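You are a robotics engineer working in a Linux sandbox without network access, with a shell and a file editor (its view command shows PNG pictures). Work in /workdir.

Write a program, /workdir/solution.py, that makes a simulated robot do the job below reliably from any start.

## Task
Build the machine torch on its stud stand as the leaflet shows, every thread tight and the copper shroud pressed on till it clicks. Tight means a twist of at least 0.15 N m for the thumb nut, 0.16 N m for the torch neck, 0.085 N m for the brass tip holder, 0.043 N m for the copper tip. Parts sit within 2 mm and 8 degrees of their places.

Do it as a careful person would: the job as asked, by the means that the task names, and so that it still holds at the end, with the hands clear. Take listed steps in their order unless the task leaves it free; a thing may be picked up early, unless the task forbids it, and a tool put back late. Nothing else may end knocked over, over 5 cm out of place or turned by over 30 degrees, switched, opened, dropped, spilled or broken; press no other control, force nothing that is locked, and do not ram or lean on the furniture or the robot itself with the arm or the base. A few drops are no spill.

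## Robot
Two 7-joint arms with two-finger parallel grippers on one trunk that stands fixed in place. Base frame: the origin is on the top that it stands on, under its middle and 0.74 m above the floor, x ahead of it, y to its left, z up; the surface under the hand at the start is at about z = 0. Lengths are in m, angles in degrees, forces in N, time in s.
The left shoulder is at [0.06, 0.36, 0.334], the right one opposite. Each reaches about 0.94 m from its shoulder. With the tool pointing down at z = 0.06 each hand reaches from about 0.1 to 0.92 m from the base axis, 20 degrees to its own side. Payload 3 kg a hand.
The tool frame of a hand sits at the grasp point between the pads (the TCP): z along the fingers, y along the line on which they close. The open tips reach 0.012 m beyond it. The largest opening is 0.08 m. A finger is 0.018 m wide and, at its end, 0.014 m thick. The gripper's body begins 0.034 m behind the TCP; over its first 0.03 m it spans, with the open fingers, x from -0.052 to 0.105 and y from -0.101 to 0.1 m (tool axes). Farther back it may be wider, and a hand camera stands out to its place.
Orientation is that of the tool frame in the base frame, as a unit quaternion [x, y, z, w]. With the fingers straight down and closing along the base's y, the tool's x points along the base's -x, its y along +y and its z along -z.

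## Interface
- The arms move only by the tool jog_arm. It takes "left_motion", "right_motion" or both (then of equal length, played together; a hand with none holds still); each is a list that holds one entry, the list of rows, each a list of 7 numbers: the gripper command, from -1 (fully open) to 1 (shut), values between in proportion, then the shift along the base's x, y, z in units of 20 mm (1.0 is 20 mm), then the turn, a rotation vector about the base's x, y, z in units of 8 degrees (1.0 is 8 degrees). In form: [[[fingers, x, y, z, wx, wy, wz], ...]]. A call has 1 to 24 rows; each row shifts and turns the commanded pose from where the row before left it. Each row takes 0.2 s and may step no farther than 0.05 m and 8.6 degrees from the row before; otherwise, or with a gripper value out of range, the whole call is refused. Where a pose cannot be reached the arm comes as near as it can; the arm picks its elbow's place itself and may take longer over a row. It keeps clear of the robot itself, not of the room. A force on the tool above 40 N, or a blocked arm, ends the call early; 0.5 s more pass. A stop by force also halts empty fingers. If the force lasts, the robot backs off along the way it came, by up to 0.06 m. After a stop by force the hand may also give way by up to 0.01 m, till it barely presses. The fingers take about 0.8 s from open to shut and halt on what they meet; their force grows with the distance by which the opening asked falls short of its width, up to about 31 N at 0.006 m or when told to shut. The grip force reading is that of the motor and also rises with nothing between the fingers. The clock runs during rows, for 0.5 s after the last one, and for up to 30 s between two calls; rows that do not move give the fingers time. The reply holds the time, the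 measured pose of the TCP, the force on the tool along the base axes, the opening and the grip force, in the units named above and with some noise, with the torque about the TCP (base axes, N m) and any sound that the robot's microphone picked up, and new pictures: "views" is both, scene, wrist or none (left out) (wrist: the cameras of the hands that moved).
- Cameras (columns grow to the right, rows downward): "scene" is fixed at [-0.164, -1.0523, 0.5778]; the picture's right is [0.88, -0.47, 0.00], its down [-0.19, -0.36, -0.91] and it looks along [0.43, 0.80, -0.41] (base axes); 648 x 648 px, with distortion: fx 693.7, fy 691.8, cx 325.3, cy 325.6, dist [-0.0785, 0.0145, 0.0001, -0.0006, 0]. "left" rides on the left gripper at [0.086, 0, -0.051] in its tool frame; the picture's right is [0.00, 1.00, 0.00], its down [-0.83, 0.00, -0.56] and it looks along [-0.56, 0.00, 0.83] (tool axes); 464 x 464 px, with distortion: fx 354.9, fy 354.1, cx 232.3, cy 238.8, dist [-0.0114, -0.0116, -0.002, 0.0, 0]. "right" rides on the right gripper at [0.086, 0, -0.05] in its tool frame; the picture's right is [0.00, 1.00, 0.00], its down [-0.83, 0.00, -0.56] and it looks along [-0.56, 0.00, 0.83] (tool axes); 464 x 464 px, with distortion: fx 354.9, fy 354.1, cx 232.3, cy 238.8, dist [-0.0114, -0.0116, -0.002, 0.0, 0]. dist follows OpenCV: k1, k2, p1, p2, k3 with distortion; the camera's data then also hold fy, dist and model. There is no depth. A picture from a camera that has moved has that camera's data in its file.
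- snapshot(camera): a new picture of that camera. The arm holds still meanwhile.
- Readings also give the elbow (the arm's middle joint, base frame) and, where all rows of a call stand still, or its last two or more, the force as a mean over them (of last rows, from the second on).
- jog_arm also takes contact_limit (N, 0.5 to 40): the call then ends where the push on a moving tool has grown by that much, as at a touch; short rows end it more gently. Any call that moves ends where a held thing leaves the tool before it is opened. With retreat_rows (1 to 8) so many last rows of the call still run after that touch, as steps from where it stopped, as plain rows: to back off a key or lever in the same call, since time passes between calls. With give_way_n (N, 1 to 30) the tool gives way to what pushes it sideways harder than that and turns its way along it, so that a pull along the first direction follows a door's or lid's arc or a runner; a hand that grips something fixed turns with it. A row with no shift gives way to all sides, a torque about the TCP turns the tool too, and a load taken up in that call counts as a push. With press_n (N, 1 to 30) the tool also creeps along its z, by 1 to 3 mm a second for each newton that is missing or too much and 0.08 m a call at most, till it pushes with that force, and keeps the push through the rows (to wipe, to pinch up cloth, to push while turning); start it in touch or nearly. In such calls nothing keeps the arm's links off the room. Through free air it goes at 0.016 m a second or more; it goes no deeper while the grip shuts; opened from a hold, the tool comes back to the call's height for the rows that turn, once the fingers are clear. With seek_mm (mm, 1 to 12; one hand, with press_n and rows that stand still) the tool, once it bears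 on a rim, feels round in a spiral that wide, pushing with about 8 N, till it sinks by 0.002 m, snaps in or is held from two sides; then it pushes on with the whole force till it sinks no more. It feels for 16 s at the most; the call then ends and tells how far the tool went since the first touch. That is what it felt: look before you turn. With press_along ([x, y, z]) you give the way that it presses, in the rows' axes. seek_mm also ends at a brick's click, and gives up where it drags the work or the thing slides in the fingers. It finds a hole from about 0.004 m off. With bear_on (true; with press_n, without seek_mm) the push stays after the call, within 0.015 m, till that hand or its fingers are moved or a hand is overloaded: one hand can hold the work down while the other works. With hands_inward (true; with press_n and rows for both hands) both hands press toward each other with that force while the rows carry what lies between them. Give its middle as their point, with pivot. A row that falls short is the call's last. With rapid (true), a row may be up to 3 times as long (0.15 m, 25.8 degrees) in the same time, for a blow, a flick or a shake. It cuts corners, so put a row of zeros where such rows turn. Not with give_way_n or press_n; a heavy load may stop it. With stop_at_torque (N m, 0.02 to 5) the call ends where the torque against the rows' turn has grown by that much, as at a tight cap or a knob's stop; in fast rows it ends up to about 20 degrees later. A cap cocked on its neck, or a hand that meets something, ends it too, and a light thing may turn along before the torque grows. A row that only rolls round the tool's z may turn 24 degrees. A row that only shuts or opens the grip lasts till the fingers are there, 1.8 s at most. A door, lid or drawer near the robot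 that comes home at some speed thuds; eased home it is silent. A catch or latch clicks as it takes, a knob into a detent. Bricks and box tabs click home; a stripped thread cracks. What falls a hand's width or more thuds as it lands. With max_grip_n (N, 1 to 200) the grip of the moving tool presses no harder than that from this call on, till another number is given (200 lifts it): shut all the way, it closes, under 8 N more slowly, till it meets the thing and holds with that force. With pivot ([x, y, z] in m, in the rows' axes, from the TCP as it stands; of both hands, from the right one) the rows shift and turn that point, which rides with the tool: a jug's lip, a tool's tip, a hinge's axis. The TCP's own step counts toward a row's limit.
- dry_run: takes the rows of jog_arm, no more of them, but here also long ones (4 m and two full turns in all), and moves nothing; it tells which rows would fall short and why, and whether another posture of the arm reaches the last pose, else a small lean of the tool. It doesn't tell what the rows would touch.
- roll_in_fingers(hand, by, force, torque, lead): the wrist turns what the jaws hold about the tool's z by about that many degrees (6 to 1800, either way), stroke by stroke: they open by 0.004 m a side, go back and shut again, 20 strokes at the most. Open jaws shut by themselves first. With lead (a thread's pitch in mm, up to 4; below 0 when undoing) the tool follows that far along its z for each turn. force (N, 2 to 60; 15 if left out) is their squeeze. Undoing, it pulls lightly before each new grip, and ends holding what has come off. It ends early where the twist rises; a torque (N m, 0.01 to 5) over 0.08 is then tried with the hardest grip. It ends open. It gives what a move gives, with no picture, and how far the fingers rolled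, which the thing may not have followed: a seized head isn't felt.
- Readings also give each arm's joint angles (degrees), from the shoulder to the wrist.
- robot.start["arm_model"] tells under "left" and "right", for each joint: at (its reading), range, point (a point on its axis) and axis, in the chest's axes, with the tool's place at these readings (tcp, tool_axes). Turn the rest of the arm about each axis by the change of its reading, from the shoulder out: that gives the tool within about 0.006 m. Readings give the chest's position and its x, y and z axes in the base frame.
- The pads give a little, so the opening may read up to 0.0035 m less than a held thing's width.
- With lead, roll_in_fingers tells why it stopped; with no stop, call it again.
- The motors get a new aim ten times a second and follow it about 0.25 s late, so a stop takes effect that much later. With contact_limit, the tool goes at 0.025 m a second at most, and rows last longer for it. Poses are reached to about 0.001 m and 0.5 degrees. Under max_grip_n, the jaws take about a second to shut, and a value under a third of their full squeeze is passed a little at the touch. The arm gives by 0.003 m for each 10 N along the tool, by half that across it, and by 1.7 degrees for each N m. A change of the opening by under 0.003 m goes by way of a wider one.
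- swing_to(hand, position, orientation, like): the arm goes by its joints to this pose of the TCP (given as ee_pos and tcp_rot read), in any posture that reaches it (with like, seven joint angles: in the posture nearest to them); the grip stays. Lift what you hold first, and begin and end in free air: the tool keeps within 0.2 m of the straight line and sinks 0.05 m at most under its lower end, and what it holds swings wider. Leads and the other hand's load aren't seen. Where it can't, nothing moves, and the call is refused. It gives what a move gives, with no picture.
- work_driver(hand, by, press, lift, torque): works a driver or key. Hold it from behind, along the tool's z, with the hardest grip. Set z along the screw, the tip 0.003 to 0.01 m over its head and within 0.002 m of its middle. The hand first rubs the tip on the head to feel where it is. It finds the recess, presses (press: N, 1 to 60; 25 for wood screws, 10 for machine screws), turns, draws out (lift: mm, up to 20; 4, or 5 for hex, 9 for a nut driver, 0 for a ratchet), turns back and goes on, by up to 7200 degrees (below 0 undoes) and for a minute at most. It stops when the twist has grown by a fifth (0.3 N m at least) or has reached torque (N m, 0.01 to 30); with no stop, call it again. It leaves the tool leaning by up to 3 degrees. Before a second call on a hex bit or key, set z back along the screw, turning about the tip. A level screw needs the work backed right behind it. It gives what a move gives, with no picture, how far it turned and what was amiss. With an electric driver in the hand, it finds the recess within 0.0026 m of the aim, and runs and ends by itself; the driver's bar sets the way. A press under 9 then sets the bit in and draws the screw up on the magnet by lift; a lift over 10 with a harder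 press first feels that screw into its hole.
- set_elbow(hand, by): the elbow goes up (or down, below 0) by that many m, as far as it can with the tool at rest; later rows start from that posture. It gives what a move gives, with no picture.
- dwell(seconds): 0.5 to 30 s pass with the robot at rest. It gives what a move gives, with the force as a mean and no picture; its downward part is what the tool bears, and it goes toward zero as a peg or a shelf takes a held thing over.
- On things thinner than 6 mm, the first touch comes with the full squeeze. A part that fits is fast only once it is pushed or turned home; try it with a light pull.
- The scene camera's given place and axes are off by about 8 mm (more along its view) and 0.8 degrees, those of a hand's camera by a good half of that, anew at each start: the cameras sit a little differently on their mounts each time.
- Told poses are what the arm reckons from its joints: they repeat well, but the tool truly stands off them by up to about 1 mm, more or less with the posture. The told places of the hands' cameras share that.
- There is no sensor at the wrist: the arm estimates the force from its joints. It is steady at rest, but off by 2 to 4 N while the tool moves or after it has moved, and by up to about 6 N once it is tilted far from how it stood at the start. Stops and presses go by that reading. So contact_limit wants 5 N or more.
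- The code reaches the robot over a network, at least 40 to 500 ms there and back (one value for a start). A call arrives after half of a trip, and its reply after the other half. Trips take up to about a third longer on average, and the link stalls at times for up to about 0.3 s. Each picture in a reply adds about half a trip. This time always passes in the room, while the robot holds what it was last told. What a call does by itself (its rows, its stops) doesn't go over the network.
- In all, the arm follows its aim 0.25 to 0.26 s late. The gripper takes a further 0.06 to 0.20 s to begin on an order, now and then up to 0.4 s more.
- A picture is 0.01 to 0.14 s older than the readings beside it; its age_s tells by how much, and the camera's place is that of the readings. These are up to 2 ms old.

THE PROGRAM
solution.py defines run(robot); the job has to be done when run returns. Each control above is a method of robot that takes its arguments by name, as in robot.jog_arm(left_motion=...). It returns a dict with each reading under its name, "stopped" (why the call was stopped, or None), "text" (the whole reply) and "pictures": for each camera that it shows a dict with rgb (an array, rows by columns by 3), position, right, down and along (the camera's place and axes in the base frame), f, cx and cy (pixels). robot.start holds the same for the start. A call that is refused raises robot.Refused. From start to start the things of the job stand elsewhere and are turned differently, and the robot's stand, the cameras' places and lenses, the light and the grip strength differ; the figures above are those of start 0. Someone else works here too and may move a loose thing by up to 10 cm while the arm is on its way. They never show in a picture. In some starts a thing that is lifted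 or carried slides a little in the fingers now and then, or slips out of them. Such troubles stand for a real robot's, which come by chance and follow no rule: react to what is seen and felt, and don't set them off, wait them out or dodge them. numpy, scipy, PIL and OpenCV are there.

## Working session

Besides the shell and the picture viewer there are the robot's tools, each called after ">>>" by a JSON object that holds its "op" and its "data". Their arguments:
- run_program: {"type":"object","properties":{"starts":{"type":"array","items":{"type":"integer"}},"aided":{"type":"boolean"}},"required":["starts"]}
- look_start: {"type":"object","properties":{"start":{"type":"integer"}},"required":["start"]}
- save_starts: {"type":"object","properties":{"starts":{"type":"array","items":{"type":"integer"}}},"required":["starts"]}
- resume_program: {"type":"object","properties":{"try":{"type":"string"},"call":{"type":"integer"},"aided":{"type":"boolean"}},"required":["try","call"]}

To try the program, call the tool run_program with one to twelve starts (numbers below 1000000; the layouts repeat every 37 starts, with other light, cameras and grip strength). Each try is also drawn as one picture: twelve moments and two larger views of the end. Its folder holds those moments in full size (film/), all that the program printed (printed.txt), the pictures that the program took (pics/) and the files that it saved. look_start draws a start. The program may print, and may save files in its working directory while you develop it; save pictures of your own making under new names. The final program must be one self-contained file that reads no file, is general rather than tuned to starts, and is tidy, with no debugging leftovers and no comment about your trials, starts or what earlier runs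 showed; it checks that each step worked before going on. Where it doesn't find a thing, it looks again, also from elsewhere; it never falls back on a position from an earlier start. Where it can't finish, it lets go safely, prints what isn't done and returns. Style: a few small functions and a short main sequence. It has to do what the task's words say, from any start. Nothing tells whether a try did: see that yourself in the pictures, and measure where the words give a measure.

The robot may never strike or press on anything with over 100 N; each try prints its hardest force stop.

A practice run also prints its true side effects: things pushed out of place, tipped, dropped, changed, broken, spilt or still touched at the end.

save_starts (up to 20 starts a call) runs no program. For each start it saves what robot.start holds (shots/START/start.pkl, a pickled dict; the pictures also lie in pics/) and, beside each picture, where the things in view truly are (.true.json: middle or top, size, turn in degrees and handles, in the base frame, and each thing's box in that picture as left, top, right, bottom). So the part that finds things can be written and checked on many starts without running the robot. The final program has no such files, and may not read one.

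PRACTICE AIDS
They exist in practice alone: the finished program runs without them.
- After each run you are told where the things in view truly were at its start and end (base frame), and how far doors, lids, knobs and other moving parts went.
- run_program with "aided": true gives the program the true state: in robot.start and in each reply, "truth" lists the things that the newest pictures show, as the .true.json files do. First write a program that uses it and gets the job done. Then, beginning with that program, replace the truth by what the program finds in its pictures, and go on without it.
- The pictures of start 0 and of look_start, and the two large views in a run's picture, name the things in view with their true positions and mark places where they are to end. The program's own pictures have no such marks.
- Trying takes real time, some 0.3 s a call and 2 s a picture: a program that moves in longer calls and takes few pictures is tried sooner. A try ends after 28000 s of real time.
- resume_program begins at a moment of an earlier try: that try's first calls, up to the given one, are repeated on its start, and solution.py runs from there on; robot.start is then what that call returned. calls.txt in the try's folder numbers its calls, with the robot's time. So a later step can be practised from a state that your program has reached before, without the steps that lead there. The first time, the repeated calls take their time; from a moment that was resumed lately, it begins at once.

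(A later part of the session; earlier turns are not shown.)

```bash
cd /workdir && cat src/d_arm.py
```

```text
# ------------------------------------------------------------------ arms

def balls(xs, ys, zs, r):
    return [(x * MM, y * MM, z * MM, r * MM) for x in xs for y in ys for z in zs]


HAND_BALLS = np.array(
    balls((-9, 9), range(-88, 89, 16), (-46,), 13) + balls((0,), range(-80, 81, 20), (-62, -82), 23)
    + balls((-41,), (-12, 0, 12), (-44, -56), 13) + balls((92,), (0,), (-56,), 24) + balls((55,), (0,), (-74,), 14)
    + balls((0,), (0,), (-130, -165, -200, -240), 47) + balls((0,), (-60, 60), (-123,), 30))
FINGER_BALLS = np.array(
    balls((-6, 0, 6), (3, 7, 11), (9,), 3) + balls((-8, 0, 8), (0.5,), (11.5,), 0.5) + balls((-5, 5), (4, 10), (3, -4), 4.3)
    + balls((-4, 4), (12,), (-13,), 6.5) + balls((-4, 4), (16,), (-21,), 6.5) + balls((-4, 4), (20,), (-29,), 6.5))
POST_BALLS = np.array(balls((0,), (0,), (20, 60), 50) + balls((50,), (0,), (80,), 35)
                      + [ball for z in range(100, 800, 30) for ball in balls((12 - 0.22 * z,), (0,), (z,), 26)])
LINK_RADII = np.array([90, 98, 74, 74, 62, 62, 62, 60, 60, 60, 60, 60, 58, 58, 58, 43, 43, 43, 53, 56]) * MM
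GUARD = 0.014   # the robot lets its parts come no nearer to each other
TRUNK_LINKS, WRIST_LINKS = 10, 15   # balls before the first never meet the table; the hand may meet them
ELBOWS = np.array([[-0.7 * bend, 15, bend, 120, 0, 50, 0] for bend in (0, -35, 35, -75, 75)]
                  + [[side * 10, 25, side * 10, 150, side * 145, -10, 0] for side in (-1, 1)])   # wrist turned over


def gripper_balls(gap):
    finger = FINGER_BALLS + [0, gap / 2, 0, 0]
    return np.vstack([finger, finger * [1, -1, 1, 1], HAND_BALLS])


SHY = 0.01 * (np.abs(gripper_balls(0)[:, 1]) > 0.07)   # the robot keeps the ends of a hand that much farther from itself


def ball_gap(a, ra, b, rb):
    """The least gap between two sets of balls, for each posture of a batch."""
    square = (a * a).sum(-1)[..., :, None] + (b * b).sum(-1)[..., None, :] - 2 * a @ np.swapaxes(b, -1, -2)
    return (np.sqrt(np.maximum(square, 0)) - ra[:, None] - rb).min(axis=(-1, -2))


class Chain:
    """The kinematics of one arm, for batches of postures (joint angles in degrees)."""

    def __init__(self, model, chest):
        self.zero = np.array(model["at"])
        self.low, self.high = np.array(model["range"]).T
        self.points = apply(chest, model["point"])
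        self.axes = unit(np.array(model["axis"]) @ chest[:3, :3].T)
        x, _, z = np.array(model["tool_axes"])
        self.tool = chest @ frame(model["tcp"], z, x)
        self.clockwise = np.sign(self.axes[6] @ self.tool[:3, 2])   # the way in which the last joint does up a thread

    def forward(self, Q):
        """Tool poses, joint points and joint axes."""
        turns = np.radians(np.atleast_2d(Q) - self.zero)[:, :, None, None]
        T = np.tile(np.eye(4), (len(turns), 1, 1))
        points, axes = [], []
        for i, (point, axis) in enumerate(zip(self.points, self.axes)):
            points.append(T[:, :3, :3] @ point + T[:, :3, 3])
            axes.append(T[:, :3, :3] @ axis)
            K = np.zeros((4, 4))
            K[:3, :3], K[:3, 3] = np.cross(np.eye(3), axis), np.cross(point, axis)
            T = T @ (np.eye(4) + np.sin(turns[:, i]) * K + (1 - np.cos(turns[:, i])) * (K @ K))
        return T @ self.tool, np.stack(points, 1), np.stack(axes, 1)

    def solve(self, goals, Q, rounds=4, free=False):
        """Postures near Q that reach the goals, and which of them do. If free, the last joint may wrap round."""
        Q = np.array(Q, float)
        for i in range(rounds + 1):
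            T, points, axes = self.forward(Q)
            twist = Rotation.from_matrix(goals[:, :3, :3] @ np.swapaxes(T[:, :3, :3], 1, 2)).as_rotvec()
            error = np.hstack([goals[:, :3, 3] - T[:, :3, 3], 0.3 * twist])
            if i == rounds:
                break
            J = np.concatenate([np.cross(axes, T[:, None, :3, 3] - points), 0.3 * axes], axis=2)
            eased = J * np.array([1, 1, 0.05 if free else 1, 1, 1, 1, 1])[:, None]
            square = np.swapaxes(J, 1, 2) @ eased + 1e-4 * np.eye(6)
            step = np.degrees(eased @ np.linalg.solve(square, error[..., None]))[..., 0]
            Q += step * np.minimum(1, 35 / np.maximum(np.abs(step).max(1, keepdims=True), 1e-9))
            Q[:, :6] = np.clip(Q[:, :6], self.low[:6] + 2, self.high[:6] - 2)
        if free:
            middle = (self.low[6] + self.high[6]) / 2
            Q[:, 6] = (Q[:, 6] - middle + 180) % 360 - 180 + middle
        return Q, (np.linalg.norm(error, axis=1) < 0.4 * MM) & (self.slack(Q) > 1.5)

    def slack(self, Q):
        return np.minimum(Q - self.low, self.high - Q).min(-1)

    def wound(self, Q):
        """How far the last joint has gone clockwise from its stop."""
        return (Q[..., 6] - (self.low[6] if self.clockwise > 0 else self.high[6])) * self.clockwise

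    def postures(self, goals, seeds=ELBOWS):
        """Postures for each goal, one from each seed that leads there: (index of the goal, posture)."""
        index = np.repeat(np.arange(len(goals)), len(seeds))
        wrist = goals[index, :3, 3] - 0.2 * goals[index, :3, 2] - self.points[1]
        Q = np.tile(seeds, (len(goals), 1))
        Q[:, 0] += np.degrees(np.arctan2(wrist[:, 1], wrist[:, 0])) * self.axes[0, 2]
        T = self.forward(Q)[0]
        x = np.einsum("nij,ni->nj", T[:, :3, :3], goals[index, :3, 0])
        Q[:, 6] += np.degrees(np.arctan2(x[:, 1], x[:, 0])) * self.clockwise
        Q, good = self.solve(goals[index], Q, rounds=18, free=True)
        return index[good], Q[good]

    def links(self, Q):
        """Tool poses and the middles of the balls that stand for the links, from the foot to the wrist."""
        T, P, A = self.forward(Q)
        shoulder, upper, elbow, wrist = P[:, 1], P[:, 2], P[:, 3], P[:, 5]
        fore = wrist + ((elbow - wrist) * A[:, 4]).sum(1, keepdims=True) * A[:, 4]
        foot, aside = shoulder * [1, 1, 0], A[:, 5] * self.axes[0, 2]   # the arms are mirror images
        middles = [foot + [0, 0, 0.05], foot + [-0.08, 0, 0.05], foot + 0.14 * UP, foot + 0.21 * UP]
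        middles += [shoulder + s * A[:, 1] for s in (-0.07, 0, 0.07)]
        middles += [shoulder + t * (upper - shoulder) for t in (0.35, 0.55, 0.75)]
        middles += [elbow + s * A[:, 3] for s in (-0.055, 0.055)]
        middles += [fore + t * (wrist - fore) for t in (0.15, 0.3, 0.43)]
        middles += [fore + t * (wrist - fore) + 0.075 * aside for t in (0.55, 0.7, 0.85)]
        middles += [wrist + s * aside for s in (0.08, 0.02)]
        return T, np.stack(middles, 1)


class Arm:
    """One arm: its readings, what it holds, how near it comes to things, and its moves."""

    def __init__(self, cell, side):
        self.cell, self.side = cell, side
        start = cell.readings
        self.chain = Chain(start["arm_model"][side], pose(start["chest position"], np.array(start["chest axes"]).T))
        self.foot = self.chain.points[1] * [1, 1, 0]
        self.aim, self.opening = self.T, self.gap   # what the arm and the fingers were last told
        self.load = None        # the held thing, with its pose in the tool frame
        self.up = -UP           # the way up in the tool frame, when the load was last measured
        self.mount = np.eye(4)  # the camera's true pose in the frame of its told one
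        self.white = None       # the table's colour, as the camera sees it

    def reading(self, name):
        return np.array(self.cell.readings[f"{self.side}_{name}"])

    @property
    def q(self):
        return self.reading("joint angles")

    @property
    def T(self):
        return pose(self.reading("ee_pos"), Rotation.from_quat(self.reading("tcp_rot")).as_matrix())

    @property
    def gap(self):
        return float(self.reading("finger_gap"))

    @property
    def carried(self):
        """A list of the held thing, as it is in the room."""
        return [] if self.load is None else [Thing(self.load.kind, self.T @ self.load.T)]

    @property
    def other(self):
        return next(arm for arm in self.cell.arms if arm is not self)

    def body(self, Q, gap, tool=None):
        """Middles and radii of the balls of the links and the gripper."""
        T, links = self.chain.links(Q)
        T = T if tool is None else tool[None]
        hand = gripper_balls(gap)
        middles = hand[:, :3] @ np.swapaxes(T[:, :3, :3], 1, 2) + T[:, None, :3, 3]
        return np.concatenate([links, middles], axis=1), np.r_[LINK_RADII, hand[:, 3]]

    def robot_gap(self, Q, opening=None, other_q=None):
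        """The gap to the robot's own body, for each posture."""
        P, r = self.body(Q, self.opening if opening is None else opening)
        big = r > 0.012
        big[len(LINK_RADII):len(LINK_RADII) + 2 * len(FINGER_BALLS):6] = True
        P, r = P[:, big], (r + np.r_[0 * LINK_RADII, SHY])[big]
        theirs, their_r = self.other.body(self.other.q if other_q is None else other_q, self.other.opening)
        fixed, fixed_r = np.vstack([theirs[0, big], POST_BALLS[:, :3]]), np.r_[their_r[big], POST_BALLS[:, 3]]
        own = ball_gap(P[:, :TRUNK_LINKS - 1], r[:TRUNK_LINKS - 1], P[:, WRIST_LINKS + 1:], r[WRIST_LINKS + 1:])
        return np.minimum(own, ball_gap(P[:, 7:], r[7:], fixed, fixed_r))

    def room_gap(self, Q):
        """The gap of the arm and its load to the table and the things on it, for each posture."""
        P, r = self.body(Q, self.opening)
        gap = (self.cell.distance(P[:, TRUNK_LINKS:], (), 0.1) - r[TRUNK_LINKS:]).min(1)
        if self.load is not None:
            corners = apply(self.chain.forward(Q)[0] @ self.load.T, self.load.shape.corners)
            gap = np.minimum(gap, self.cell.distance(corners).min(1))
        return gap

    # -- moves

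    def rows(self, goal, speed=1.0):
        shift, twist = goal[:3, 3] - self.aim[:3, 3], turn_of(goal[:3, :3] @ self.aim[:3, :3].T)
        n = max(1, math.ceil(max(np.linalg.norm(shift) / 0.03, np.linalg.norm(twist) / 8) / speed))
        return [[1 - self.opening / 0.04, *(shift / n / 0.02).tolist(), *(twist / n / 8).tolist()]] * n

    def jog(self, rows, **options):
        for i in range(0, len(rows), 24):
            reply = self.cell.call("jog_arm", **{self.side + "_motion": [rows[i:i + 24]]}, **options)
            step = np.sum(rows[i:i + 24], axis=0)[1:] * np.repeat([0.02, math.radians(8)], 3)
            if "row's line" in str(reply["stopped"]):
                self.aim = shifted(self.aim, unit(step[:3]) * (unit(step[:3]) @ (self.T - self.aim)[:3, 3]))
            elif reply["stopped"] or "press_n" in options or "out of reach" in reply["text"]:
                self.aim = self.T
            else:
                self.aim = nudged(self.aim, step)
            self.check_load(reply)
            if reply["stopped"]:
                break
        return reply

    def check_load(self, reply):
        """After a stop or a change of the opening, feels whether the load is still between the fingers."""
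        if self.load is not None and (reply["stopped"] or self.gap < self.load.shape.width - 4 * MM):
            self.cell.call("jog_arm", **{self.side + "_motion": [[[1, 0, 0, 0, 0, 0, 0]]]})
            if self.gap < 3 * MM:
                kind, self.load, self.cell.last_seen = self.load.kind, None, self.T[:3, 3] * [1, 1, 0]
                raise Mishap(f"the {kind} slipped out of the fingers")

    def slide(self, goal, speed=1.0, **options):
        """Goes straight to the goal."""
        return self.jog(self.rows(goal, speed), **options)

    def reach(self, goal, **options):
        """Goes straight to the goal and makes sure that it got there."""
        if not self.slide(goal, **options)["stopped"] and 1.2 * MM < apart(self.T, goal)[0] < 5 * MM:
            self.aim = self.T
            self.slide(goal, **options)
        if apart(self.T, goal)[0] > 2.5 * MM:
            raise Mishap(f"the {self.side} hand is held up")

    def back_off(self, by, speed=1.0):
        self.slide(self.aim @ pose([0, 0, -by]), speed)

    def set_fingers(self, opening, **options):
        self.opening = float(np.clip(opening, 0, 0.08))
        return self.jog([[1 - self.opening / 0.04, 0, 0, 0, 0, 0, 0]], **options)

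    def follow(self, Q, goals, steps=5):
        """The postures in which the arm gets from Q straight to the goals, and which of them it reaches."""
        T = self.chain.forward(Q)[0]
        twist = Rotation.from_matrix(goals[:, :3, :3] @ np.swapaxes(T[:, :3, :3], 1, 2)).as_rotvec()
        good, trail = np.ones(len(T), bool), []
        for t in np.linspace(0, 1, steps + 1)[1:]:
            between = T + t * (goals - T)
            between[:, :3, :3] = Rotation.from_rotvec(t * twist).as_matrix() @ T[:, :3, :3]
            Q, reached = self.chain.solve(between, np.atleast_2d(Q), rounds=3)
            good &= reached
            trail.append(Q)
        return np.stack(trail, 1), good

    def ways_in(self, goals, starts, opening):
        """Postures at the starts from which the arm goes straight to the goals: (index of the goal, posture, cost)."""
        index, Q = self.chain.postures(goals)
        if not len(Q):
            return index, Q, np.zeros(0)
        trail, good = self.follow(Q, starts[index], 3)
        first, resting = trail[:, -1], self.other.rest(goals[0, :3, 3])
        links = self.chain.links(Q)[1][:, TRUNK_LINKS:]
        room = (self.cell.distance(links, (), 0.1) - LINK_RADII[TRUNK_LINKS:]).min(1)
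        near = np.minimum(self.robot_gap(Q, opening, resting), self.robot_gap(first, opening, resting))
        cost = self.effort(first) + np.maximum(0, 12 - self.chain.slack(Q)) / 6 + np.maximum(0, 0.035 - near) * 150
        good &= (room > 0.008) & (near > GUARD) & (self.chain.slack(Q) > 3)
        return index[good], first[good], cost[good]

    def margin(self, Q, other_q=None):
        """By how much the postures keep clearer than a free move needs."""
        return np.minimum(self.room_gap(Q) - 0.026, self.robot_gap(Q, None, other_q) - 0.024)

    def leg_is_clear(self, a, b):
        Q = np.linspace(a, b, 3 + int(np.abs(b - a).max() / 2.5))
        T = self.chain.forward(Q)[0]
        z, margin = T[:, 2, 3], self.margin(Q)
        from_end = [np.linalg.norm(T[:, :3, 3] - T[i, :3, 3], axis=1) for i in (0, -1)]
        need = np.minimum(0, np.minimum(margin[0] + 0.2 * from_end[0], margin[-1] + 0.2 * from_end[1]) - 0.002)
        return (margin >= need).all() and z.min() > min(z[0], z[-1]) - 0.04

    def stations(self, q):
        """Postures above q, by way of which the arm may leave or reach it."""
        T = self.chain.forward(q)[0][0]
        toward = unit((self.foot + [0.35, 0, 0] - T[:3, 3]) * [1, 1, 0])
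        goals = np.array([shifted(T, h * (UP + k * toward)) for h in (0.04, 0.08, 0.14, 0.22, 0.32) for k in (0, 0.6)])
        trail, good = self.follow(np.tile(q, (len(goals), 1)), goals)
        raised = q - np.outer([8, 16, 30], np.eye(7)[1])
        return [s for s in (*trail[good, -1], *raised) if self.margin(s)[0] > 0 and self.leg_is_clear(q, s)]

    def route(self, goal):
        """Postures that lead to the goal by clear legs, or None. Ways grow from both ends till two of them meet."""
        if self.leg_is_clear(self.q, goal):
            return [goal]
        outs, ins = ([[q]] + [[q, station] for station in self.stations(q)] for q in (self.q, goal))
        pairs = sorted(((i, j) for i in range(len(outs)) for j in range(len(ins))), key=lambda ij: max(ij) + sum(ij))
        for i, j in pairs[1:40]:
            if self.leg_is_clear(outs[i][-1], ins[j][-1]):
                return outs[i][1:] + ins[j][::-1]
        rng, middle = np.random.default_rng(0), (self.q + goal) / 2 * [1, 0, 1, 0, 1, 0, 1] + [0, 0, 0, 100, 0, 70, 0]
        for ways, others in [(outs, ins), (ins, outs)] * 100:
            way = ways[rng.integers(len(ways))]
            via = way[-1] + rng.random() * (rng.random(7) < 0.6) * (middle - way[-1] + rng.normal(0, 30, 7))
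            if self.chain.slack(via) > 4 and self.margin(via)[0] > 0 and self.leg_is_clear(way[-1], via):
                ways.append(way + [via])
                nearest = min(others, key=lambda other: np.abs(other[-1] - via).sum())
                if self.leg_is_clear(via, nearest[-1]):
                    return ways[-1][1:] + nearest[::-1] if ways is outs else nearest[1:] + ways[-1][::-1]
        return None

    def swing_to(self, q):
        """Tells whether the robot agreed to swing to the posture."""
        T = self.chain.forward(q)[0][0]
        try:
            reply = self.cell.call("swing_to", hand=self.side, position=T[:3, 3].tolist(), like=q.tolist(),
                                   orientation=Rotation.from_matrix(T[:3, :3]).as_quat().tolist())
        except self.cell.robot.Refused:
            return False
        self.aim = self.T if reply["stopped"] else T
        self.check_load(reply)
        return True

    def swing(self, end):
        """Goes by its joints straight to the posture, by rows where a swing is refused. Tells whether it got there."""
        legs = math.ceil(np.abs((end - self.q) / [50, 50, 50, 50, 70, 70, 150]).max())
        stops = np.linspace(self.q, end, 4 * legs + 1)[1:]
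        while len(stops):
            done = next((n for n in range(min(4, len(stops)), 0, -1) if self.swing_to(stops[n - 1])), 0)
            goal, stops = self.chain.forward(stops[max(0, done - 1)])[0][0], stops[max(1, done):]
            if not done:
                self.slide(goal)
            if self.cell.readings["stopped"] or apart(self.T, goal)[0] > 0.01:
                return False
        return True

    def travel(self, goal):
        """Swings to the posture by a clear way. Tells whether it got there."""
        route = self.route(goal)
        return route is not None and all(self.swing(end) for end in route)

    def strain(self, Q):
        """What speaks against each posture: a joint near its end, the elbow aside, the wrist turned over."""
        return np.maximum(0, 12 - self.chain.slack(Q)) / 12 + (Q[..., 2] / 60) ** 2 + (Q[..., 4] / 130) ** 2

    def effort(self, Q):
        """The strain of each posture, and the length of the way to it."""
        return self.strain(Q) + np.abs((Q - self.q) * [1, 1, 1, 1, 0.6, 0.6, 0.35]).max(1) / 100

    def go_to_any(self, goals, costs):
        """Travels to the easiest of the goals that is clear. Gives its index, or None."""
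        goals = np.array(goals)
        index, Q = self.chain.postures(goals)
        trail, near = self.follow(np.tile(self.q, (len(goals), 1)), goals)
        index, Q = np.r_[index, np.flatnonzero(near)], np.vstack([Q, trail[near, -1]])
        if not len(Q):
            return None
        cost = self.effort(Q) + np.maximum(0, 0.04 - self.robot_gap(Q)) * 120 + np.asarray(costs)[index]
        cost[self.margin(Q) < -0.008] = np.inf
        for k in np.argsort(cost)[:5]:
            if np.isfinite(cost[k]) and self.travel(Q[k]):
                return index[k]
        return None

    def unease(self, point):
        """How badly the arm is placed for work at the point."""
        reach = np.linalg.norm((point - self.foot)[:2])
        return max(0.36 - reach, 1.5 * (reach - 0.55), 0) + 0.08 * (self.bearing < self.other.bearing)

    @property
    def bearing(self):
        """The way in which the arm points: 0 is straight ahead, below 0 is outward."""
        return self.q[0] + self.q[2]

    def rest(self, point):
        """A posture that is out of the way while the other arm works at the point."""
        toward = math.degrees(math.atan2(point[1] - self.foot[1], point[0] - self.foot[0])) * self.chain.axes[0, 2]
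        return np.array([np.clip(toward - 110, -150, -50), 10, 0, 120, 0, 50, -45])

    def make_room(self, point):
        rest = self.rest(point)
        if np.abs(self.q - rest)[[1, 3, 5]].max() > 12 or self.bearing > rest[0] + 12:
            if not self.travel(np.r_[rest[:6], self.q[6]]) and not self.travel(rest):
                raise Mishap(f"the {self.side} arm finds no way to its resting place")


class Cell:
    """The robot and what is known of the things around it."""

    def __init__(self, robot):
        self.robot, self.readings = robot, dict(robot.start)
        self.things = []        # all that is known to stand on the table
        self.built = []         # of these, the stand and the parts that are in their places
        self.in_work = None     # the part that is on its place but not yet checked or tight
        self.mistaken = []      # what a closer look did not bear out
        self.last_seen = None   # the place where a part went missing
        self.clicked = False    # whether a click was heard since a part began to go on
        self.mishaps = 0
        self.arms = [Arm(self, "left"), Arm(self, "right")]
        feet = [np.column_stack([arm.chain.links(arm.q)[1][0, :4], LINK_RADII[:4]]) for arm in self.arms]
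        self.fixed = np.vstack(feet + [POST_BALLS[:16]])   # balls of those parts of the robot that never move

    def call(self, name, **arguments):
        reply = getattr(self.robot, name)(**arguments)
        self.readings.update(reply)
        self.clicked = "snap" in str(reply.get("heard")) or "click" in str(reply.get("heard")) or self.clicked
        return reply

    @property
    def loose(self):
        return [thing for thing in self.things if thing.kind in PARTS and thing not in self.built]

    def whim(self, count):
        """Random costs that grow with the mishaps of the present step, so that a new try goes another way."""
        return np.random.default_rng(self.mishaps).random(count) * min(self.mishaps, 3)

    def around(self, thing):
        """The other things that are near enough to hide it."""
        return [other for other in self.things
                if other is not thing and other.distance(thing.middle[None], 0.3)[0] < 0.1 + thing.shape.size]

    def hand_gap(self, tools, gap, skip=(), within=0.012):
        """How near a gripper with that opening comes to the table, the things and the robot's base, at each tool pose."""
        hand = gripper_balls(gap)
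        P = hand[:, :3] @ np.swapaxes(tools[:, :3, :3], 1, 2) + tools[:, None, :3, 3]
        small = hand[:, 3] < 0.01
        return np.minimum(within, np.min([
            (self.distance(P[:, small], skip, within + 0.007) - hand[small, 3]).min(1),
            (self.distance(P[:, ~small], skip, within + 0.06) - hand[~small, 3] + 0.04 * hand[~small, 2]).min(1),
            ball_gap(P[:, ~small], (hand[:, 3] + SHY)[~small], self.fixed[:, :3], self.fixed[:, 3]) - GUARD], axis=0))

    def elbow_room(self, P):
        """How far the points are from the nearest of the arms' feet and the post between them, seen from above."""
        return np.min([np.linalg.norm((P - foot)[..., :2], axis=-1) for foot in (self.arms[0].foot, self.arms[1].foot, 0 * X)], axis=0)

    def freedom(self, point):
        """A rating of the elbow room: a standing part needs less of it than one that lies."""
        return np.interp(self.elbow_room(point), [0, 0.155, 0.21], [0, 15.5, 19])

    def distance(self, P, skip=(), within=0.05):
        """How far the points are from the table, the wall behind it and the things."""
        low, high = P.reshape(-1, 3).min(0) - within, P.reshape(-1, 3).max(0) + within
        gaps = [thing.distance(P, within) for thing in self.things
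                if thing not in skip and (thing.box[0] < high).all() and (thing.box[1] > low).all()]
        return np.min(gaps + [P[..., 2], 0.74 - P[..., 0]], axis=0)
```

```bash
cd /workdir && grep -av "^#" runs/031_start145/log.txt | cut -c1-200 | awk '/CHECKPOINT mount torch neck/{p=1} p' | head -60; echo; grep -av "^#" runs/031_start145/log.txt | cut -c1-200 | head -60
```

```text
CHECKPOINT mount torch neck cpu=258 1039
   refresh torch neck True 0.6 [ 430.6 -380.2   13.8] [-6.1 -7.9 -0.8] 90 <-0 -0 -0 t90/91>
PICK torch neck right 4.1 80.0 [ 3.9  0.  44.2] 10
   home_in 0.69 0.74 [-0.2  0.2 -0.1] [ 0.   0.  -0.2] <-1 -0 -0 t90/91>
   home_in 0.66 0.59 [-0.2 -0.1 -0. ] [ 0.   0.  -0.2] <-1 -0 -0 t90/91>
   check_grip 0.73 0.75 [-0.1  0.1 -0.1] [-0.3  0.1 -0.2] -0.8  <-0 0 0 t90/90>
MISHAP the torch neck slipped out of the fingers
   refresh copper shroud False 0.75 [343.3 -64.4  13.3] [-0.4  0.2 -0.1] 90 <0 1 -1 t90/90>
   refresh gas diffuser False 0.53 [ 192.3 -233.2    9.6] [ 0.8 -0.7 -0.1] 0 <0 -0 -0 t0/0>
   refresh copper shroud False 0.65 [343.4 -64.1  13. ] [ 0.1  0.3 -0.2] 90 <0 1 -1 t90/90>
   refresh copper tip False 0.56 [ 270.6 -329.5   14.5] [-0.2  0.1 -0. ] 0 <-0 1 -1 t0/0>
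   refresh insulator ring False 0.81 [  98.4 -146.7    4.4] [0.2 0.1 0. ] 0 <-1 0 -1 t0/0>
   refresh gas diffuser False 0.59 [ 191.7 -232.4    9.6] [-0.6  0.8  0.1] 0 <-0 1 -0 t0/0>
   refresh brass tip holder False 0.68 [411.7 104.2  12. ] [ 0.5  0.2 -0.2] 0 <-0 1 0 t0/0>
   refresh copper shroud False 0.57 [343.2 -64.   13.3] [-0.2  0.1  0.3] 90 <0 1 -1 t90/90>
   refresh copper tip False 0.61 [ 270.8 -329.4   14.4] [ 0.2  0.1 -0. ] 0 <-0 1 -1 t0/0>
   refresh insulator ring False 0.77 [  98.4 -146.6    4.6] [-0.1  0.1  0.1] 0 <-1 0 -0 t0/0>
   refresh gas diffuser False 0.54 [ 191.8 -232.3    9.7] [0.1 0.2 0.1] 0 <-0 1 -0 t0/0>
   refresh brass tip holder False 0.57 [412.  104.2  12.1] [0.4 0.  0.1] 0 <0 1 0 t0/0>
   refresh copper shroud False 0.64 [343.1 -63.8  13.2] [-0.1  0.2 -0.1] 90 <0 1 -1 t90/90>
   refresh copper tip False 0.67 [ 270.9 -329.4   14.4] [ 0.1 -0.  -0. ] 0 <-0 1 -1 t0/0>
   refresh insulator ring False 0.76 [  98.6 -146.8    4.5] [ 0.2 -0.2 -0.1] 0 <-0 0 -1 t0/0>
   refresh gas diffuser False 0.64 [ 191.6 -232.6    9.8] [-0.2 -0.3  0.1] 0 <-0 0 -0 t0/0>
   refresh brass tip holder False 0.67 [411.6 104.4  12. ] [-0.5  0.1 -0.1] 0 <-0 1 -0 t0/0>
   refresh torch neck True 0.6 [ 460.4 -226.5   13.6] [ 0.3 -0.2 -0.1] 90 <0 1 -0 t90/91>
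ASIDE torch neck [ 0.46  -0.226  0.014]
MISHAP the hands have no room for the torch neck
   refresh torch neck True 0.61 [ 460.3 -226.3   13.8] [-0.1  0.2  0.2] 90 <0 1 -0 t90/91>
ASIDE torch neck [ 0.46  -0.226  0.014]
MISHAP the hands have no room for the torch neck
   refresh torch neck True 0.61 [ 460.3 -226.3   13.9] [ 0.  -0.   0.1] 90 <0 1 -0 t90/91>
ASIDE torch neck [ 0.46  -0.226  0.014]
MISHAP the hands have no room for the torch neck
   refresh torch neck True 0.6 [ 460.4 -226.6   13.7] [ 0.1 -0.3 -0.2] 90 <0 0 -0 t90/91>
ASIDE torch neck [ 0.46  -0.227  0.014]
MISHAP the hands have no room for the torch neck
   refresh torch neck True 0.6 [ 460.4 -226.6   13.5] [ 0.  -0.  -0.2] 90 <0 0 -1 t90/91>
ASIDE torch neck [ 0.46  -0.227  0.013]
MISHAP the hands have no room for the torch neck
   refresh torch neck True 0.61 [ 460.5 -226.6   13.6] [0.  0.1 0.1] 90 <0 0 -0 t90/91>
ASIDE torch neck [ 0.46  -0.227  0.014]
MISHAP the hands have no room for the torch neck
   refresh torch neck True 0.61 [ 460.4 -226.6   13.7] [-0.  -0.   0.1] 90 <0 0 -0 t90/91>
ASIDE torch neck [ 0.46  -0.227  0.014]
MISHAP the hands have no room for the torch neck
   refresh torch neck True 0.6 [ 460.3 -226.5   13.7] [-0.1  0.1 -0. ] 90 <0 0 -0 t90/91>
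ASIDE torch neck [ 0.46  -0.227  0.014]
MISHAP the hands have no room for the torch neck
   refresh torch neck True 0.6 [ 460.4 -226.5   13.7] [ 0.1 -0.   0. ] 90 <0 0 -0 t90/91>
ASIDE torch neck [ 0.46  -0.227  0.014]
MISHAP the hands have no room for the torch neck
   refresh torch neck True 0.61 [ 460.3 -226.5   13.8] [-0.1  0.1  0.1] 90 <0 1 -0 t90/91>
ASIDE torch neck [ 0.46  -0.226  0.014]
MISHAP the hands have no room for the torch neck
   refresh torch neck True 0.62 [ 460.3 -226.3   13.7] [-0.   0.1 -0.1] 90 <0 1 -0 t90/91>
ASIDE torch neck [ 0.46  -0.226  0.014]
MISHAP the hands have no room for the torch neck
END cpu=471

CHECKPOINT clear_the_stand  cpu=62 137
  THING leaflet 0.0 [658.1 -42.7  92.6] 120 <38 2 -40 t120/0>
  THING robot's foot 0.0 [ 60.1 359.9  50. ] 0 
  THING robot's foot 0.0 [  60.1 -360.1   50. ] 0 
  THING stand 1.03 [290.1  20.6  41.8] 0 
  THING neck board 0.88 [ 335.  -198.3   10.9] 0 
  THING plate board 0.67 [346.4 285.8  12.3] 0 
  THING insulating plate 0.67 [263.5 232.6  23.1] 0 <0 1 0 t0/0>
  THING spring housing 0.59 [168.4 200.6   8.1] 0 <0 1 0 t0/0>
  THING neck plate 0.58 [489.1 311.2  25.6] 7 <0 1 -0 t7/7>
  THING copper shroud 0.59 [343.3 -63.9  13.3] 90 <0 1 -1 t90/90>
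  THING copper tip 0.74 [ 270.8 -329.5   14.5] 0 <-0 1 -1 t0/0>
  THING insulator ring 0.73 [  98.3 -146.7    4.4] 0 <-1 0 -1 t0/0>
  THING gas diffuser 0.69 [ 191.6 -232.7    9.8] 0 <-0 0 -0 t0/0>
  THING brass tip holder 0.64 [255.1  28.5  19.6] 0 <0 1 -0 t0/0>
  THING die spring 0.6 [335.3 408.8  23.7] 0 <0 1 -0 t0/0>
  THING thumb nut 0.52 [444.7 -73.1   7.1] 0 <-0 1 -1 t0/0>
  THING die spring 0.43 [199.3 111.5  11.8] 0 <0 1 -0 t0/0>
  THING die spring 0.42 [455.5 200.5  26. ] 4 <-1 1 2 t4/0>
  THING die spring 0.31 [448.8   9.   12. ] 0 <-0 1 -0 t0/0>
  THING torch neck 0.37 [391.4  -9.9  26.9] 72 <-1 1 -0 t72/71>
ASIDE brass tip holder [0.255 0.029 0.02 ]
   refresh brass tip holder True 0.73 [255.   28.8  19.6] [-0.   0.2  0. ] 0 <0 1 -0 t0/0>
   refresh die spring False 0.48 [198.7 111.   11.8] [-0.6 -0.5  0. ] 0 <-0 0 -0 t0/0>
PICK brass tip holder right 1.5 0.0 [ 0.  0. 28.] 0
   home_in 0.84 0.82 [-0.2  0.1  0.7] [ 0.   0.  -0.3] <-0 1 0 t0/0>
   home_in 0.85 0.87 [-0.2  0.1  0.6] [ 0. -0.  0.] <-0 1 0 t0/0>
   check_grip 0.74 0.76 [0.  0.1 0.8] [0.  0.2 0.8] 0.1  <0 0 0 t0/0>
CHECKPOINT mount insulating plate cpu=84 172
   refresh insulating plate True 0.71 [263.3 231.8  22.8] [-0.2 -0.8 -0.3] 0 <0 -0 -0 t0/0>
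   refresh spring housing False 0.84 [168.  200.    7.8] [-0.4 -0.6 -0.3] 0 <0 -0 -0 t0/0>
PICK insulating plate right 2.4 0.0 [-14.   0.  11.] 0
   home_in 0.89 0.87 [-0.2  0.2  0.7] [-0.  -0.   0.1] <0 0 1 t0/0>
   home_in 0.91 0.94 [-0.2  0.1  0.6] [-0.  0.  0.] <0 -0 0 t0/0>
   check_grip 0.79 0.79 [-0.   0.4  0.4] [-0.   0.4  0.5] 0.2  <-1 0 0 t0/0>
PUT insulating plate right [ 56.   6.   2. 150.  -1.  24. -31.]
   check_grip 0.76 0.78 [0.  0.2 0.7] [0.1 0.2 0.7] 0.2  <-1 1 0 t0/0>
   as seen 2 0.67 [-0.4  0.   0.8] [-0.   -0.   -0.07]
   check_grip 0.76 0.8 [-0.  -0.4  0.3] [-0.1 -0.3  0.4] 0.2  <-1 1 0 t0/0>
   as seen 3 0.71 [-0.4  0.   0.7] [-0.   -0.   -0.06]
   lower 1.9 of 62.8 [ 0.4 -0.2]
   as seen 1 0.7 [-0.5  0.3  0.4] [-0.   -0.    0.03]
   in place 0.92 [ 0.5 -0.3  0.7] 0.4 <0 1 0 t0/0>
CHECKPOINT mount spring housing cpu=93 212
   refresh spring housing True 0.82 [168.  200.3   8.2] [-0.1  0.3  0.4] 0 <-0 0 0 t0/0>
   refresh die spring False 0.65 [199.3 111.5  12. ] [0.6 0.5 0.1] 0 <0 1 -0 t0/0>
PICK spring housing right 3.5 0.0 [-30.   0.  23.] 0
   home_in 0.85 0.86 [-0.3  0.5 -0.3] [ 0.  -0.   0.1] <-0 1 -0 t0/0>
   home_in 0.85 0.86 [-0.3  0.5 -0.2] [ 0.  -0.   0.1] <-0 1 0 t0/0>
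   check_grip 0.82 0.83 [ 0.   0.6 -0.7] [-0.1  0.6 -0.6] 0.1  <-0 0 0 t0/0>
PUT spring housing right [ 56.   2.   0. 153.  -0.  25. -33.]
   check_grip 0.79 0.81 [ 0.  -0.2 -0.3] [-0.  -0.2 -0.1] 0.4  <-1 -0 0 t0/0>
   as seen 2 0.7 [-0.3  0.1  0.7] [-0.   -0.   -0.05]
   check_grip 0.85 0.86 [0.  0.3 0.2] [0.1 0.3 0.2] 0.4  <-0 0 -0 t0/0>
   as seen 3 0.76 [-0.2  0.1  0.5] [-0.   -0.   -0.07]
   lower 0.5 of 54.9 [ 0.1 -0.6]
   as seen 1 0.71 [-0.3  0.   0.2] [-0.   -0.   -0.01]
   in place 0.85 [ 0.6 -0.1  0.6] 0.1 <-1 1 -0 t0/0>
CHECKPOINT mount die spring cpu=101 252
   refresh die spring True 0.5 [198.7 111.8  11.9] [-0.6  0.2 -0.1] 0 <-0 1 -0 t0/0>
```

```bash
cd /workdir && grep -av "^#" runs/031_start121/log.txt | cut -c1-200 | head -75; echo ...;  grep -av "^#" runs/031_start121/log.txt | cut -c1-200 | awk '/CHECKPOINT mount copper tip/{p=1} p' | head -20
```

```text
CHECKPOINT clear_the_stand  cpu=40 94
  THING leaflet 0.0 [ 668.  -124.8   92.6] 120 <42 27 -40 t120/0>
  THING robot's foot 0.0 [ 59.9 360.   50. ] 0 
  THING robot's foot 0.0 [  60.1 -360.    50. ] 0 
  THING stand 1.07 [290.8 -80.   42.1] 0 
  THING neck board 1.01 [ 321.3 -293.    10.4] 0 
  THING plate board 0.78 [312.  180.1  11.9] 0 
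  THING spring housing 0.86 [191.6 256.3  19.3] 0 <1 -1 -1 t0/0>
  THING insulating plate 0.76 [233.9 120.1  22.9] 0 <1 0 -0 t0/0>
  THING neck plate 0.66 [ 390.7 -101.9   18.5] 0 <1 0 -0 t0/0>
  THING copper shroud 0.67 [ 192.9 -310.9   28.6] 0 <1 0 -0 t0/0>
  THING torch neck 0.51 [ 316.4 -455.    13.7] 90 <0 -0 -0 t90/91>
  THING gas diffuser 0.77 [ 303.7 -151.9   17.4] 0 <1 0 -1 t0/0>
  THING insulator ring 0.73 [369.2   0.    4. ] 0 <0 0 -1 t0/0>
  THING copper tip 0.68 [ 180.7 -360.1   14.3] 0 <1 -0 -1 t0/0>
  THING die spring 0.64 [305.6 286.8  23.4] 0 <1 -0 -1 t0/0>
  THING brass tip holder 0.64 [ 276.8 -459.9   11.6] 0 <1 0 -0 t0/0>
  THING die spring 0.63 [313.5 354.1  12. ] 0 <1 0 -0 t0/0>
  THING die spring 0.62 [388.8 247.7  23.3] 0 <1 -0 -1 t0/0>
  THING die spring 0.54 [503.9 182.2  12.7] 2 <1 0 1 t2/0>
  THING thumb nut 0.45 [ 471.6 -351.9    7. ] 0 <1 0 -1 t0/0>
  THING thumb nut 0.43 [183.8 -82.3   7. ] 0 <1 -0 -1 t0/0>
ASIDE copper tip [ 0.181 -0.36   0.014]
   refresh copper tip True 0.6 [ 180.9 -360.4   14.4] [ 0.2 -0.3  0.1] 0 <1 -0 -1 t0/0>
   refresh copper shroud False 0.67 [ 193.2 -311.3   29. ] [ 0.2 -0.4  0.4] 0 <1 -0 -0 t0/0>
ASIDE copper tip [ 0.181 -0.36   0.014]
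   refresh torch neck True 0.47 [ 316.2 -455.4   14.8] [-0.2 -0.4  1.1] 90 <0 -0 1 t90/91>
   refresh brass tip holder False 0.65 [ 276.8 -460.1   12. ] [ 0.  -0.1  0.4] 0 <1 -0 -0 t0/0>
PICK torch neck right 13.5 -80.0 [-3.9  0.  11.7] 12
   home_in 0.36 0.44 [ 0.2  0.6 -1. ] [0. 0. 0.] <0 0 -0 t90/91>
   home_in 0.45 0.58 [ 0.2  0.6 -1.3] [ 0.   0.  -0.1] <0 0 -1 t90/91>
   check_grip 0.52 0.59 [ 0.1  0.8 -0.3] [ 0.6  0.6 -2.9] -4.2  <1 0 -0 t90/91>
HANDOVER [ 48.  15.  -6. 136. -61. -20.  66.] [-21.   4.  33. 120.  27.  90.  60.] 0.0 [ 0.   0.  70.4]
   check_grip 0.62 0.6 [ 0.   0.1 -0.1] [ 0.3  0.1 -1.2] -1.6  <0 -1 0 t44/45>
   home_in 0.6 0.6 [0.9 0.2 0.2] [-0.9  0.8  0.2] <1 -0 0 t45/45>
   home_in 0.65 0.71 [ 0.6  0.  -0.2] [-1.   0.7  0.3] <1 0 -0 t45/45>
   check_grip 0.75 0.74 [-0.5 -0.2  0.9] [-0.4 -0.3  0.6] -0.5  <0 -1 -1 t45/45>
RAKE copper tip left [ 30.  74.  69.  72. -32.  75. -48.] [ 25. -43.   0.] 35 35
   check_grip 0.69 0.72 [-0.1  1.   0.5] [-0.1  1.   0.3] -0.7  <1 -0 -1 t35/35>
   check_grip 0.32 0.73 [ 0.3 -0.6 -0.2] [ 1.  -0.5  0.5] 4.0 TURNED <0 -1 -1 t32/31>
   refresh copper tip True 0.48 [ 182.1 -390.8    4.8] [-21.3   8.6  -9.6] 87 <0 -1 -0 t87/90>
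   refresh brass tip holder False 0.72 [ 276.4 -459.7   11.9] [-0.4  0.3 -0.1] 0 <0 0 -0 t0/0>
ASIDE copper tip [ 0.182 -0.391  0.005]
   refresh torch neck True 0.56 [437.   -0.7  42.2] [ 0.3 -0.6  0.1] 0 <1 -1 -1 t0/0>
   refresh neck plate False 0.52 [ 391.1 -101.7   18.5] [ 0.3  0.2 -0. ] 0 <1 0 -1 t0/0>
   refresh insulator ring False 0.67 [369.5  -0.1   4.1] [ 0.3 -0.1  0.1] 0 <0 -0 -1 t0/0>
PICK torch neck right 4.1 20.0 [ 1.4  0.  71.2] 20
   home_in 0.64 0.59 [ 0.   0.2 -0. ] [ 0.  -0.  -0.2] <1 -1 -1 t0/0>
   home_in 0.66 0.7 [0.1 0.1 0.1] [-0.  -0.  -0.5] <1 -1 -1 t0/0>
   check_grip 0.74 0.76 [-0.2  0.6 -0.1] [-0.2  0.5 -0.1] -0.2  <0 -1 -1 t0/0>
RAKE copper tip right [ -9.  -8.   1. 160.   1.  82. -10.] [ 43. -74.   0.] 35 54
   check_grip 0.69 0.77 [ 0.2 -0.8 -0.4] [-1.  -0.8  1. ] 1.0  <0 0 0 t35/36>
   check_grip 0.53 0.68 [-1.2  0.3  0.2] [-1.9  0.4  0.1] -1.4 TURNED <0 0 -1 t34/34>
   refresh copper tip True 0.1 [ 216.3 -411.5   15.1] [-5.8 48.6 10.2] 139 <8 -13 10 t139/90>
   refresh brass tip holder False 0.66 [ 276.3 -460.    12.3] [-0.  -0.3  0.4] 0 <0 -0 0 t0/0>
MISHAP the copper tip is not where it was
ASIDE gas diffuser [ 0.304 -0.152  0.017]
   refresh gas diffuser True 0.74 [ 303.4 -152.    17.4] [-0.3 -0.2 -0. ] 0 <0 -0 -1 t0/0>
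PICK gas diffuser left 3.3 -170.0 [-0.7  0.   1.1] 10
   home_in 0.81 0.68 [ 0.3 -0.1  0.3] [ 0.  -0.  -0.3] <1 -0 -0 t180/0>
   home_in 0.76 0.65 [ 0.4 -0.2 -0.1] [-0.  -0.  -0.3] <1 -0 -1 t180/0>
   check_grip 0.71 0.75 [0.  0.3 0. ] [-0.1  0.3 -0. ] -0.8  <1 0 -1 t180/0>
CHECKPOINT mount insulating plate cpu=97 282
   refresh insulating plate True 0.9 [233.5 119.7  22.5] [-0.4 -0.4 -0.4] 0 <1 -0 -1 t0/0>
PICK insulating plate right 3.8 0.0 [-14.   0.  11.] 0
   home_in 0.84 0.86 [-0.   0.6  0.1] [-0. -0.  0.] <0 0 -0 t0/0>
   home_in 0.86 0.88 [-0.1  0.6  0.1] [-0. -0. -0.] <0 0 -0 t0/0>
MISHAP the insulating plate slipped out of the fingers
   refresh insulator ring False 0.65 [369.2   0.3   3.9] [-0.3  0.4 -0.1] 0 <0 0 -1 t0/0>
   refresh die spring False 0.46 [305.1 286.3  23.4] [-0.4 -0.5 -0. ] 0 <0 -1 -1 t0/0>
   refresh die spring False 0.49 [313.2 353.9  11.9] [-0.3 -0.2 -0.1] 0 <0 -0 -0 t0/0>
   refresh insulating plate True 0.72 [233.7 120.   22.6] [-0.5  0.1  0.5] 0 <1 -0 -0 t0/0>
   refresh die spring False 0.46 [503.2 182.   12.1] [-0.7 -0.2 -0.6] 21 <0 0 0 t21/0>
PICK insulating plate right 4.9 0.0 [-14.   0.   9.] 0
   home_in 0.87 0.89 [ 0.  -0.3  0.4] [-0. -0.  0.] <1 -0 0 t0/0>
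...
CHECKPOINT mount copper tip cpu=194 1218
   refresh copper tip True 0.37 [ 207.9 -398.5    4.2] [-0.6  0.5 -0.6] 86 <-0 -0 -1 t86/90>
   refresh copper shroud False 0.78 [ 192.9 -311.2   28.9] [-0.3  0.1 -0.1] 0 <1 -0 -0 t0/0>
ASIDE copper tip [ 0.208 -0.398  0.004]
MISHAP the hands have no room for the copper tip
   refresh copper tip True 0.39 [ 208.  -398.6    4.3] [ 0.1 -0.2  0.1] 86 <0 -1 -1 t86/90>
   refresh copper shroud False 0.78 [ 192.9 -311.4   28.9] [-0.  -0.1 -0. ] 0 <1 -0 -0 t0/0>
ASIDE copper tip [ 0.208 -0.399  0.004]
MISHAP the hands have no room for the copper tip
   refresh copper tip True 0.43 [ 208.  -398.4    4.5] [-0.   0.2  0.1] 90 <-0 -0 -1 t90/90>
   refresh copper shroud False 0.75 [ 192.9 -311.3   29.1] [0.1 0.1 0.2] 0 <1 -0 0 t0/0>
ASIDE copper tip [ 0.208 -0.398  0.004]
MISHAP the hands have no room for the copper tip
   refresh copper tip True 0.37 [ 207.9 -398.4    4.5] [-0. -0.  0.] 90 <-0 -0 -1 t90/90>
   refresh copper shroud False 0.77 [ 192.8 -311.2   29.1] [-0.1  0.1 -0. ] 0 <1 -0 0 t0/0>
ASIDE copper tip [ 0.208 -0.398  0.004]
MISHAP the hands have no room for the copper tip
   refresh copper tip True 0.41 [ 207.9 -398.5    4.5] [-0.  -0.1  0. ] 90 <-0 -0 -0 t90/90>
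   refresh copper shroud False 0.75 [ 192.7 -311.3   28.9] [-0.1 -0.1 -0.2] 0 <1 -0 -0 t0/0>
ASIDE copper tip [ 0.208 -0.398  0.005]
```

```bash
cd /workdir && cat dev/off.py dev/why.py; cat dev/ed.py; cat mk.sh; ls runs/031_start145
```

```text
"offline access to solution.py and saved states"
import sys,runpy,pickle,time,os; sys.path.insert(0,'/workdir/dev')
from load import *
__name__='<run_path>'
import types; sys.modules['<run_path>']=types.ModuleType('x')
_s=os.environ.get('SOL','/tmp/sol.py'); exec(compile(open(_s).read(),_s,'exec'))
exec(open('/workdir/dev/viz.py').read())
note=print
def views_of(run,cell,ns=None):
    out={}
    for n,tag,side,p,rd in shots(run):
        if ns is None or n in ns:
            cell.readings.update(rd); arm=[a for a in cell.arms if a.side==side][0]
            cell.call=lambda *a,**k:{'pictures':{side:p}}
            out[n]=look(arm); out[n].tool=arm.T; out[n].gap=arm.gap
    del cell.call
    return out
import os; os.environ['NORUN']='1'
exec(open('/workdir/dev/fake.py').read())
def topmap(cell,px=0.0022):
    xs,ys=np.arange(0.62,-0.06,-px),np.arange(0.66,-0.66,-px); im=np.full((len(xs),len(ys),3),200,'uint8')
    C={'blue':(150,90,40),'red':(0,0,220),'copper':(40,90,190),'brass':(40,170,190),'yellow':(0,230,255),'steel':(150,140,140),'white':(255,255,255),'black':(30,30,30)}
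    L=[(apply(t.T,s.corners),s) for t in cell.things for s in t.shape.solids]
    for P,s in sorted(L,key=lambda a:a[0][:,2].max()):
        xy=np.column_stack([(0.66-P[:,1])/px,(0.62-P[:,0])/px]).round().astype(np.int32); h=cv2.convexHull(xy)
        cv2.fillConvexPoly(im,h,C[s.colour]); cv2.polylines(im,[h],True,(0,0,0),1)
    return im
def advance(cell,n):
    "pretend the first n steps are done"
    for step in STEPS[:n]:
        t=max([t for t in cell.loose if t.kind==step.kind],key=lambda t:t.score); t.T=step.pose(cell); cell.built.append(t)
def why(cell,thing,seats):
    kind=thing.kind; poses=thing.T@symmetries(kind); skip=[thing]
    print(kind,(thing.middle*1000).round(),'tilt',round(angle(thing.axis,UP)),'r',[round(np.linalg.norm((thing.middle-a.foot)[:2]),3) for a in cell.arms],'bottom',round(thing.box[0][2]*1000,1))
    o=holds(kind)[(tilt_of(poses[:,None]@holds(kind)['T'])<50).any(0)]
    d=placing_holds(cell,kind,o,seats,skip) if seats is not None else o
    print(' options',len(o),'direct',len(d),np.unique(d['pitch']),'takers',len(taking_holds(cell,kind,seats,skip)) if seats is not None else '')
    for name,oo in (('direct',d),('any',o)):
        tools=(poses[:,None]@oo['T']).reshape(-1,4,4); ok=(tilt_of(tools)<=50)&(apply(tools,[[-0.009,0,0.012],[0.009,0,0.012]])[...,2].min(1)>=0)
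        tools=tools[ok]
        if not len(tools): print('  ',name,'none'); continue
        room=np.isfinite(hand_room(cell,tools,opening_for(kind),skip)); tools=tools[room]
        s=f'  {name}: tilt ok {ok.sum()} room {room.sum()}'
        tools=tools[::1+len(tools)//600]
        for a in cell.arms:
            if len(tools):
                i,Q=a.chain.postures(tools); w=a.ways_in(tools,backed(tools,STANDOFF),opening_for(kind))[0]
                g=a.robot_gap(Q,opening_for(kind),a.other.rest(thing.middle)).max()*1000 if len(Q) else 0
                s+=f' | {a.side} ik {len(set(i))} gap {g:.0f} ways {len(set(w))}'
        print(s)
def sub(f,a,b):
    f='/workdir/src/'+[x for x in __import__('os').listdir('/workdir/src') if x.startswith(f)][0] if len(f)==1 else f
    s=open(f).read(); assert s.count(a)==1,(f,a,s.count(a)); open(f,'w').write(s.replace(a,b))
def put(f,start,end,new):
    "replaces from start up to (not including) end"
    f='/workdir/src/'+[x for x in __import__('os').listdir('/workdir/src') if x.startswith(f)][0]
    s=open(f).read(); assert s.count(start)==1,(f,start,s.count(start)); i=s.index(start); j=s.index(end,i+1) if end else len(s); open(f,'w').write(s[:i]+new+s[j:])
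#!/bin/bash
# no argument: /tmp/sol.py for offline use; with dev/main.py: solution.py for tries
cd /workdir; cat src/*.py dev/harness.py > /tmp/sol.py; python3 -m py_compile /tmp/sol.py
[ -n "$1" ] && cat /tmp/sol.py "$@" > solution.py; true
calls.pkl
calls.txt
film
film.png
log.txt
pics
printed.txt
solution.py
state_1039.pkl
state_137.pkl
state_172.pkl
state_212.pkl
state_252.pkl
state_371.pkl
state_414.pkl
state_453.pkl
state_494.pkl
state_608.pkl
state_747.pkl
```

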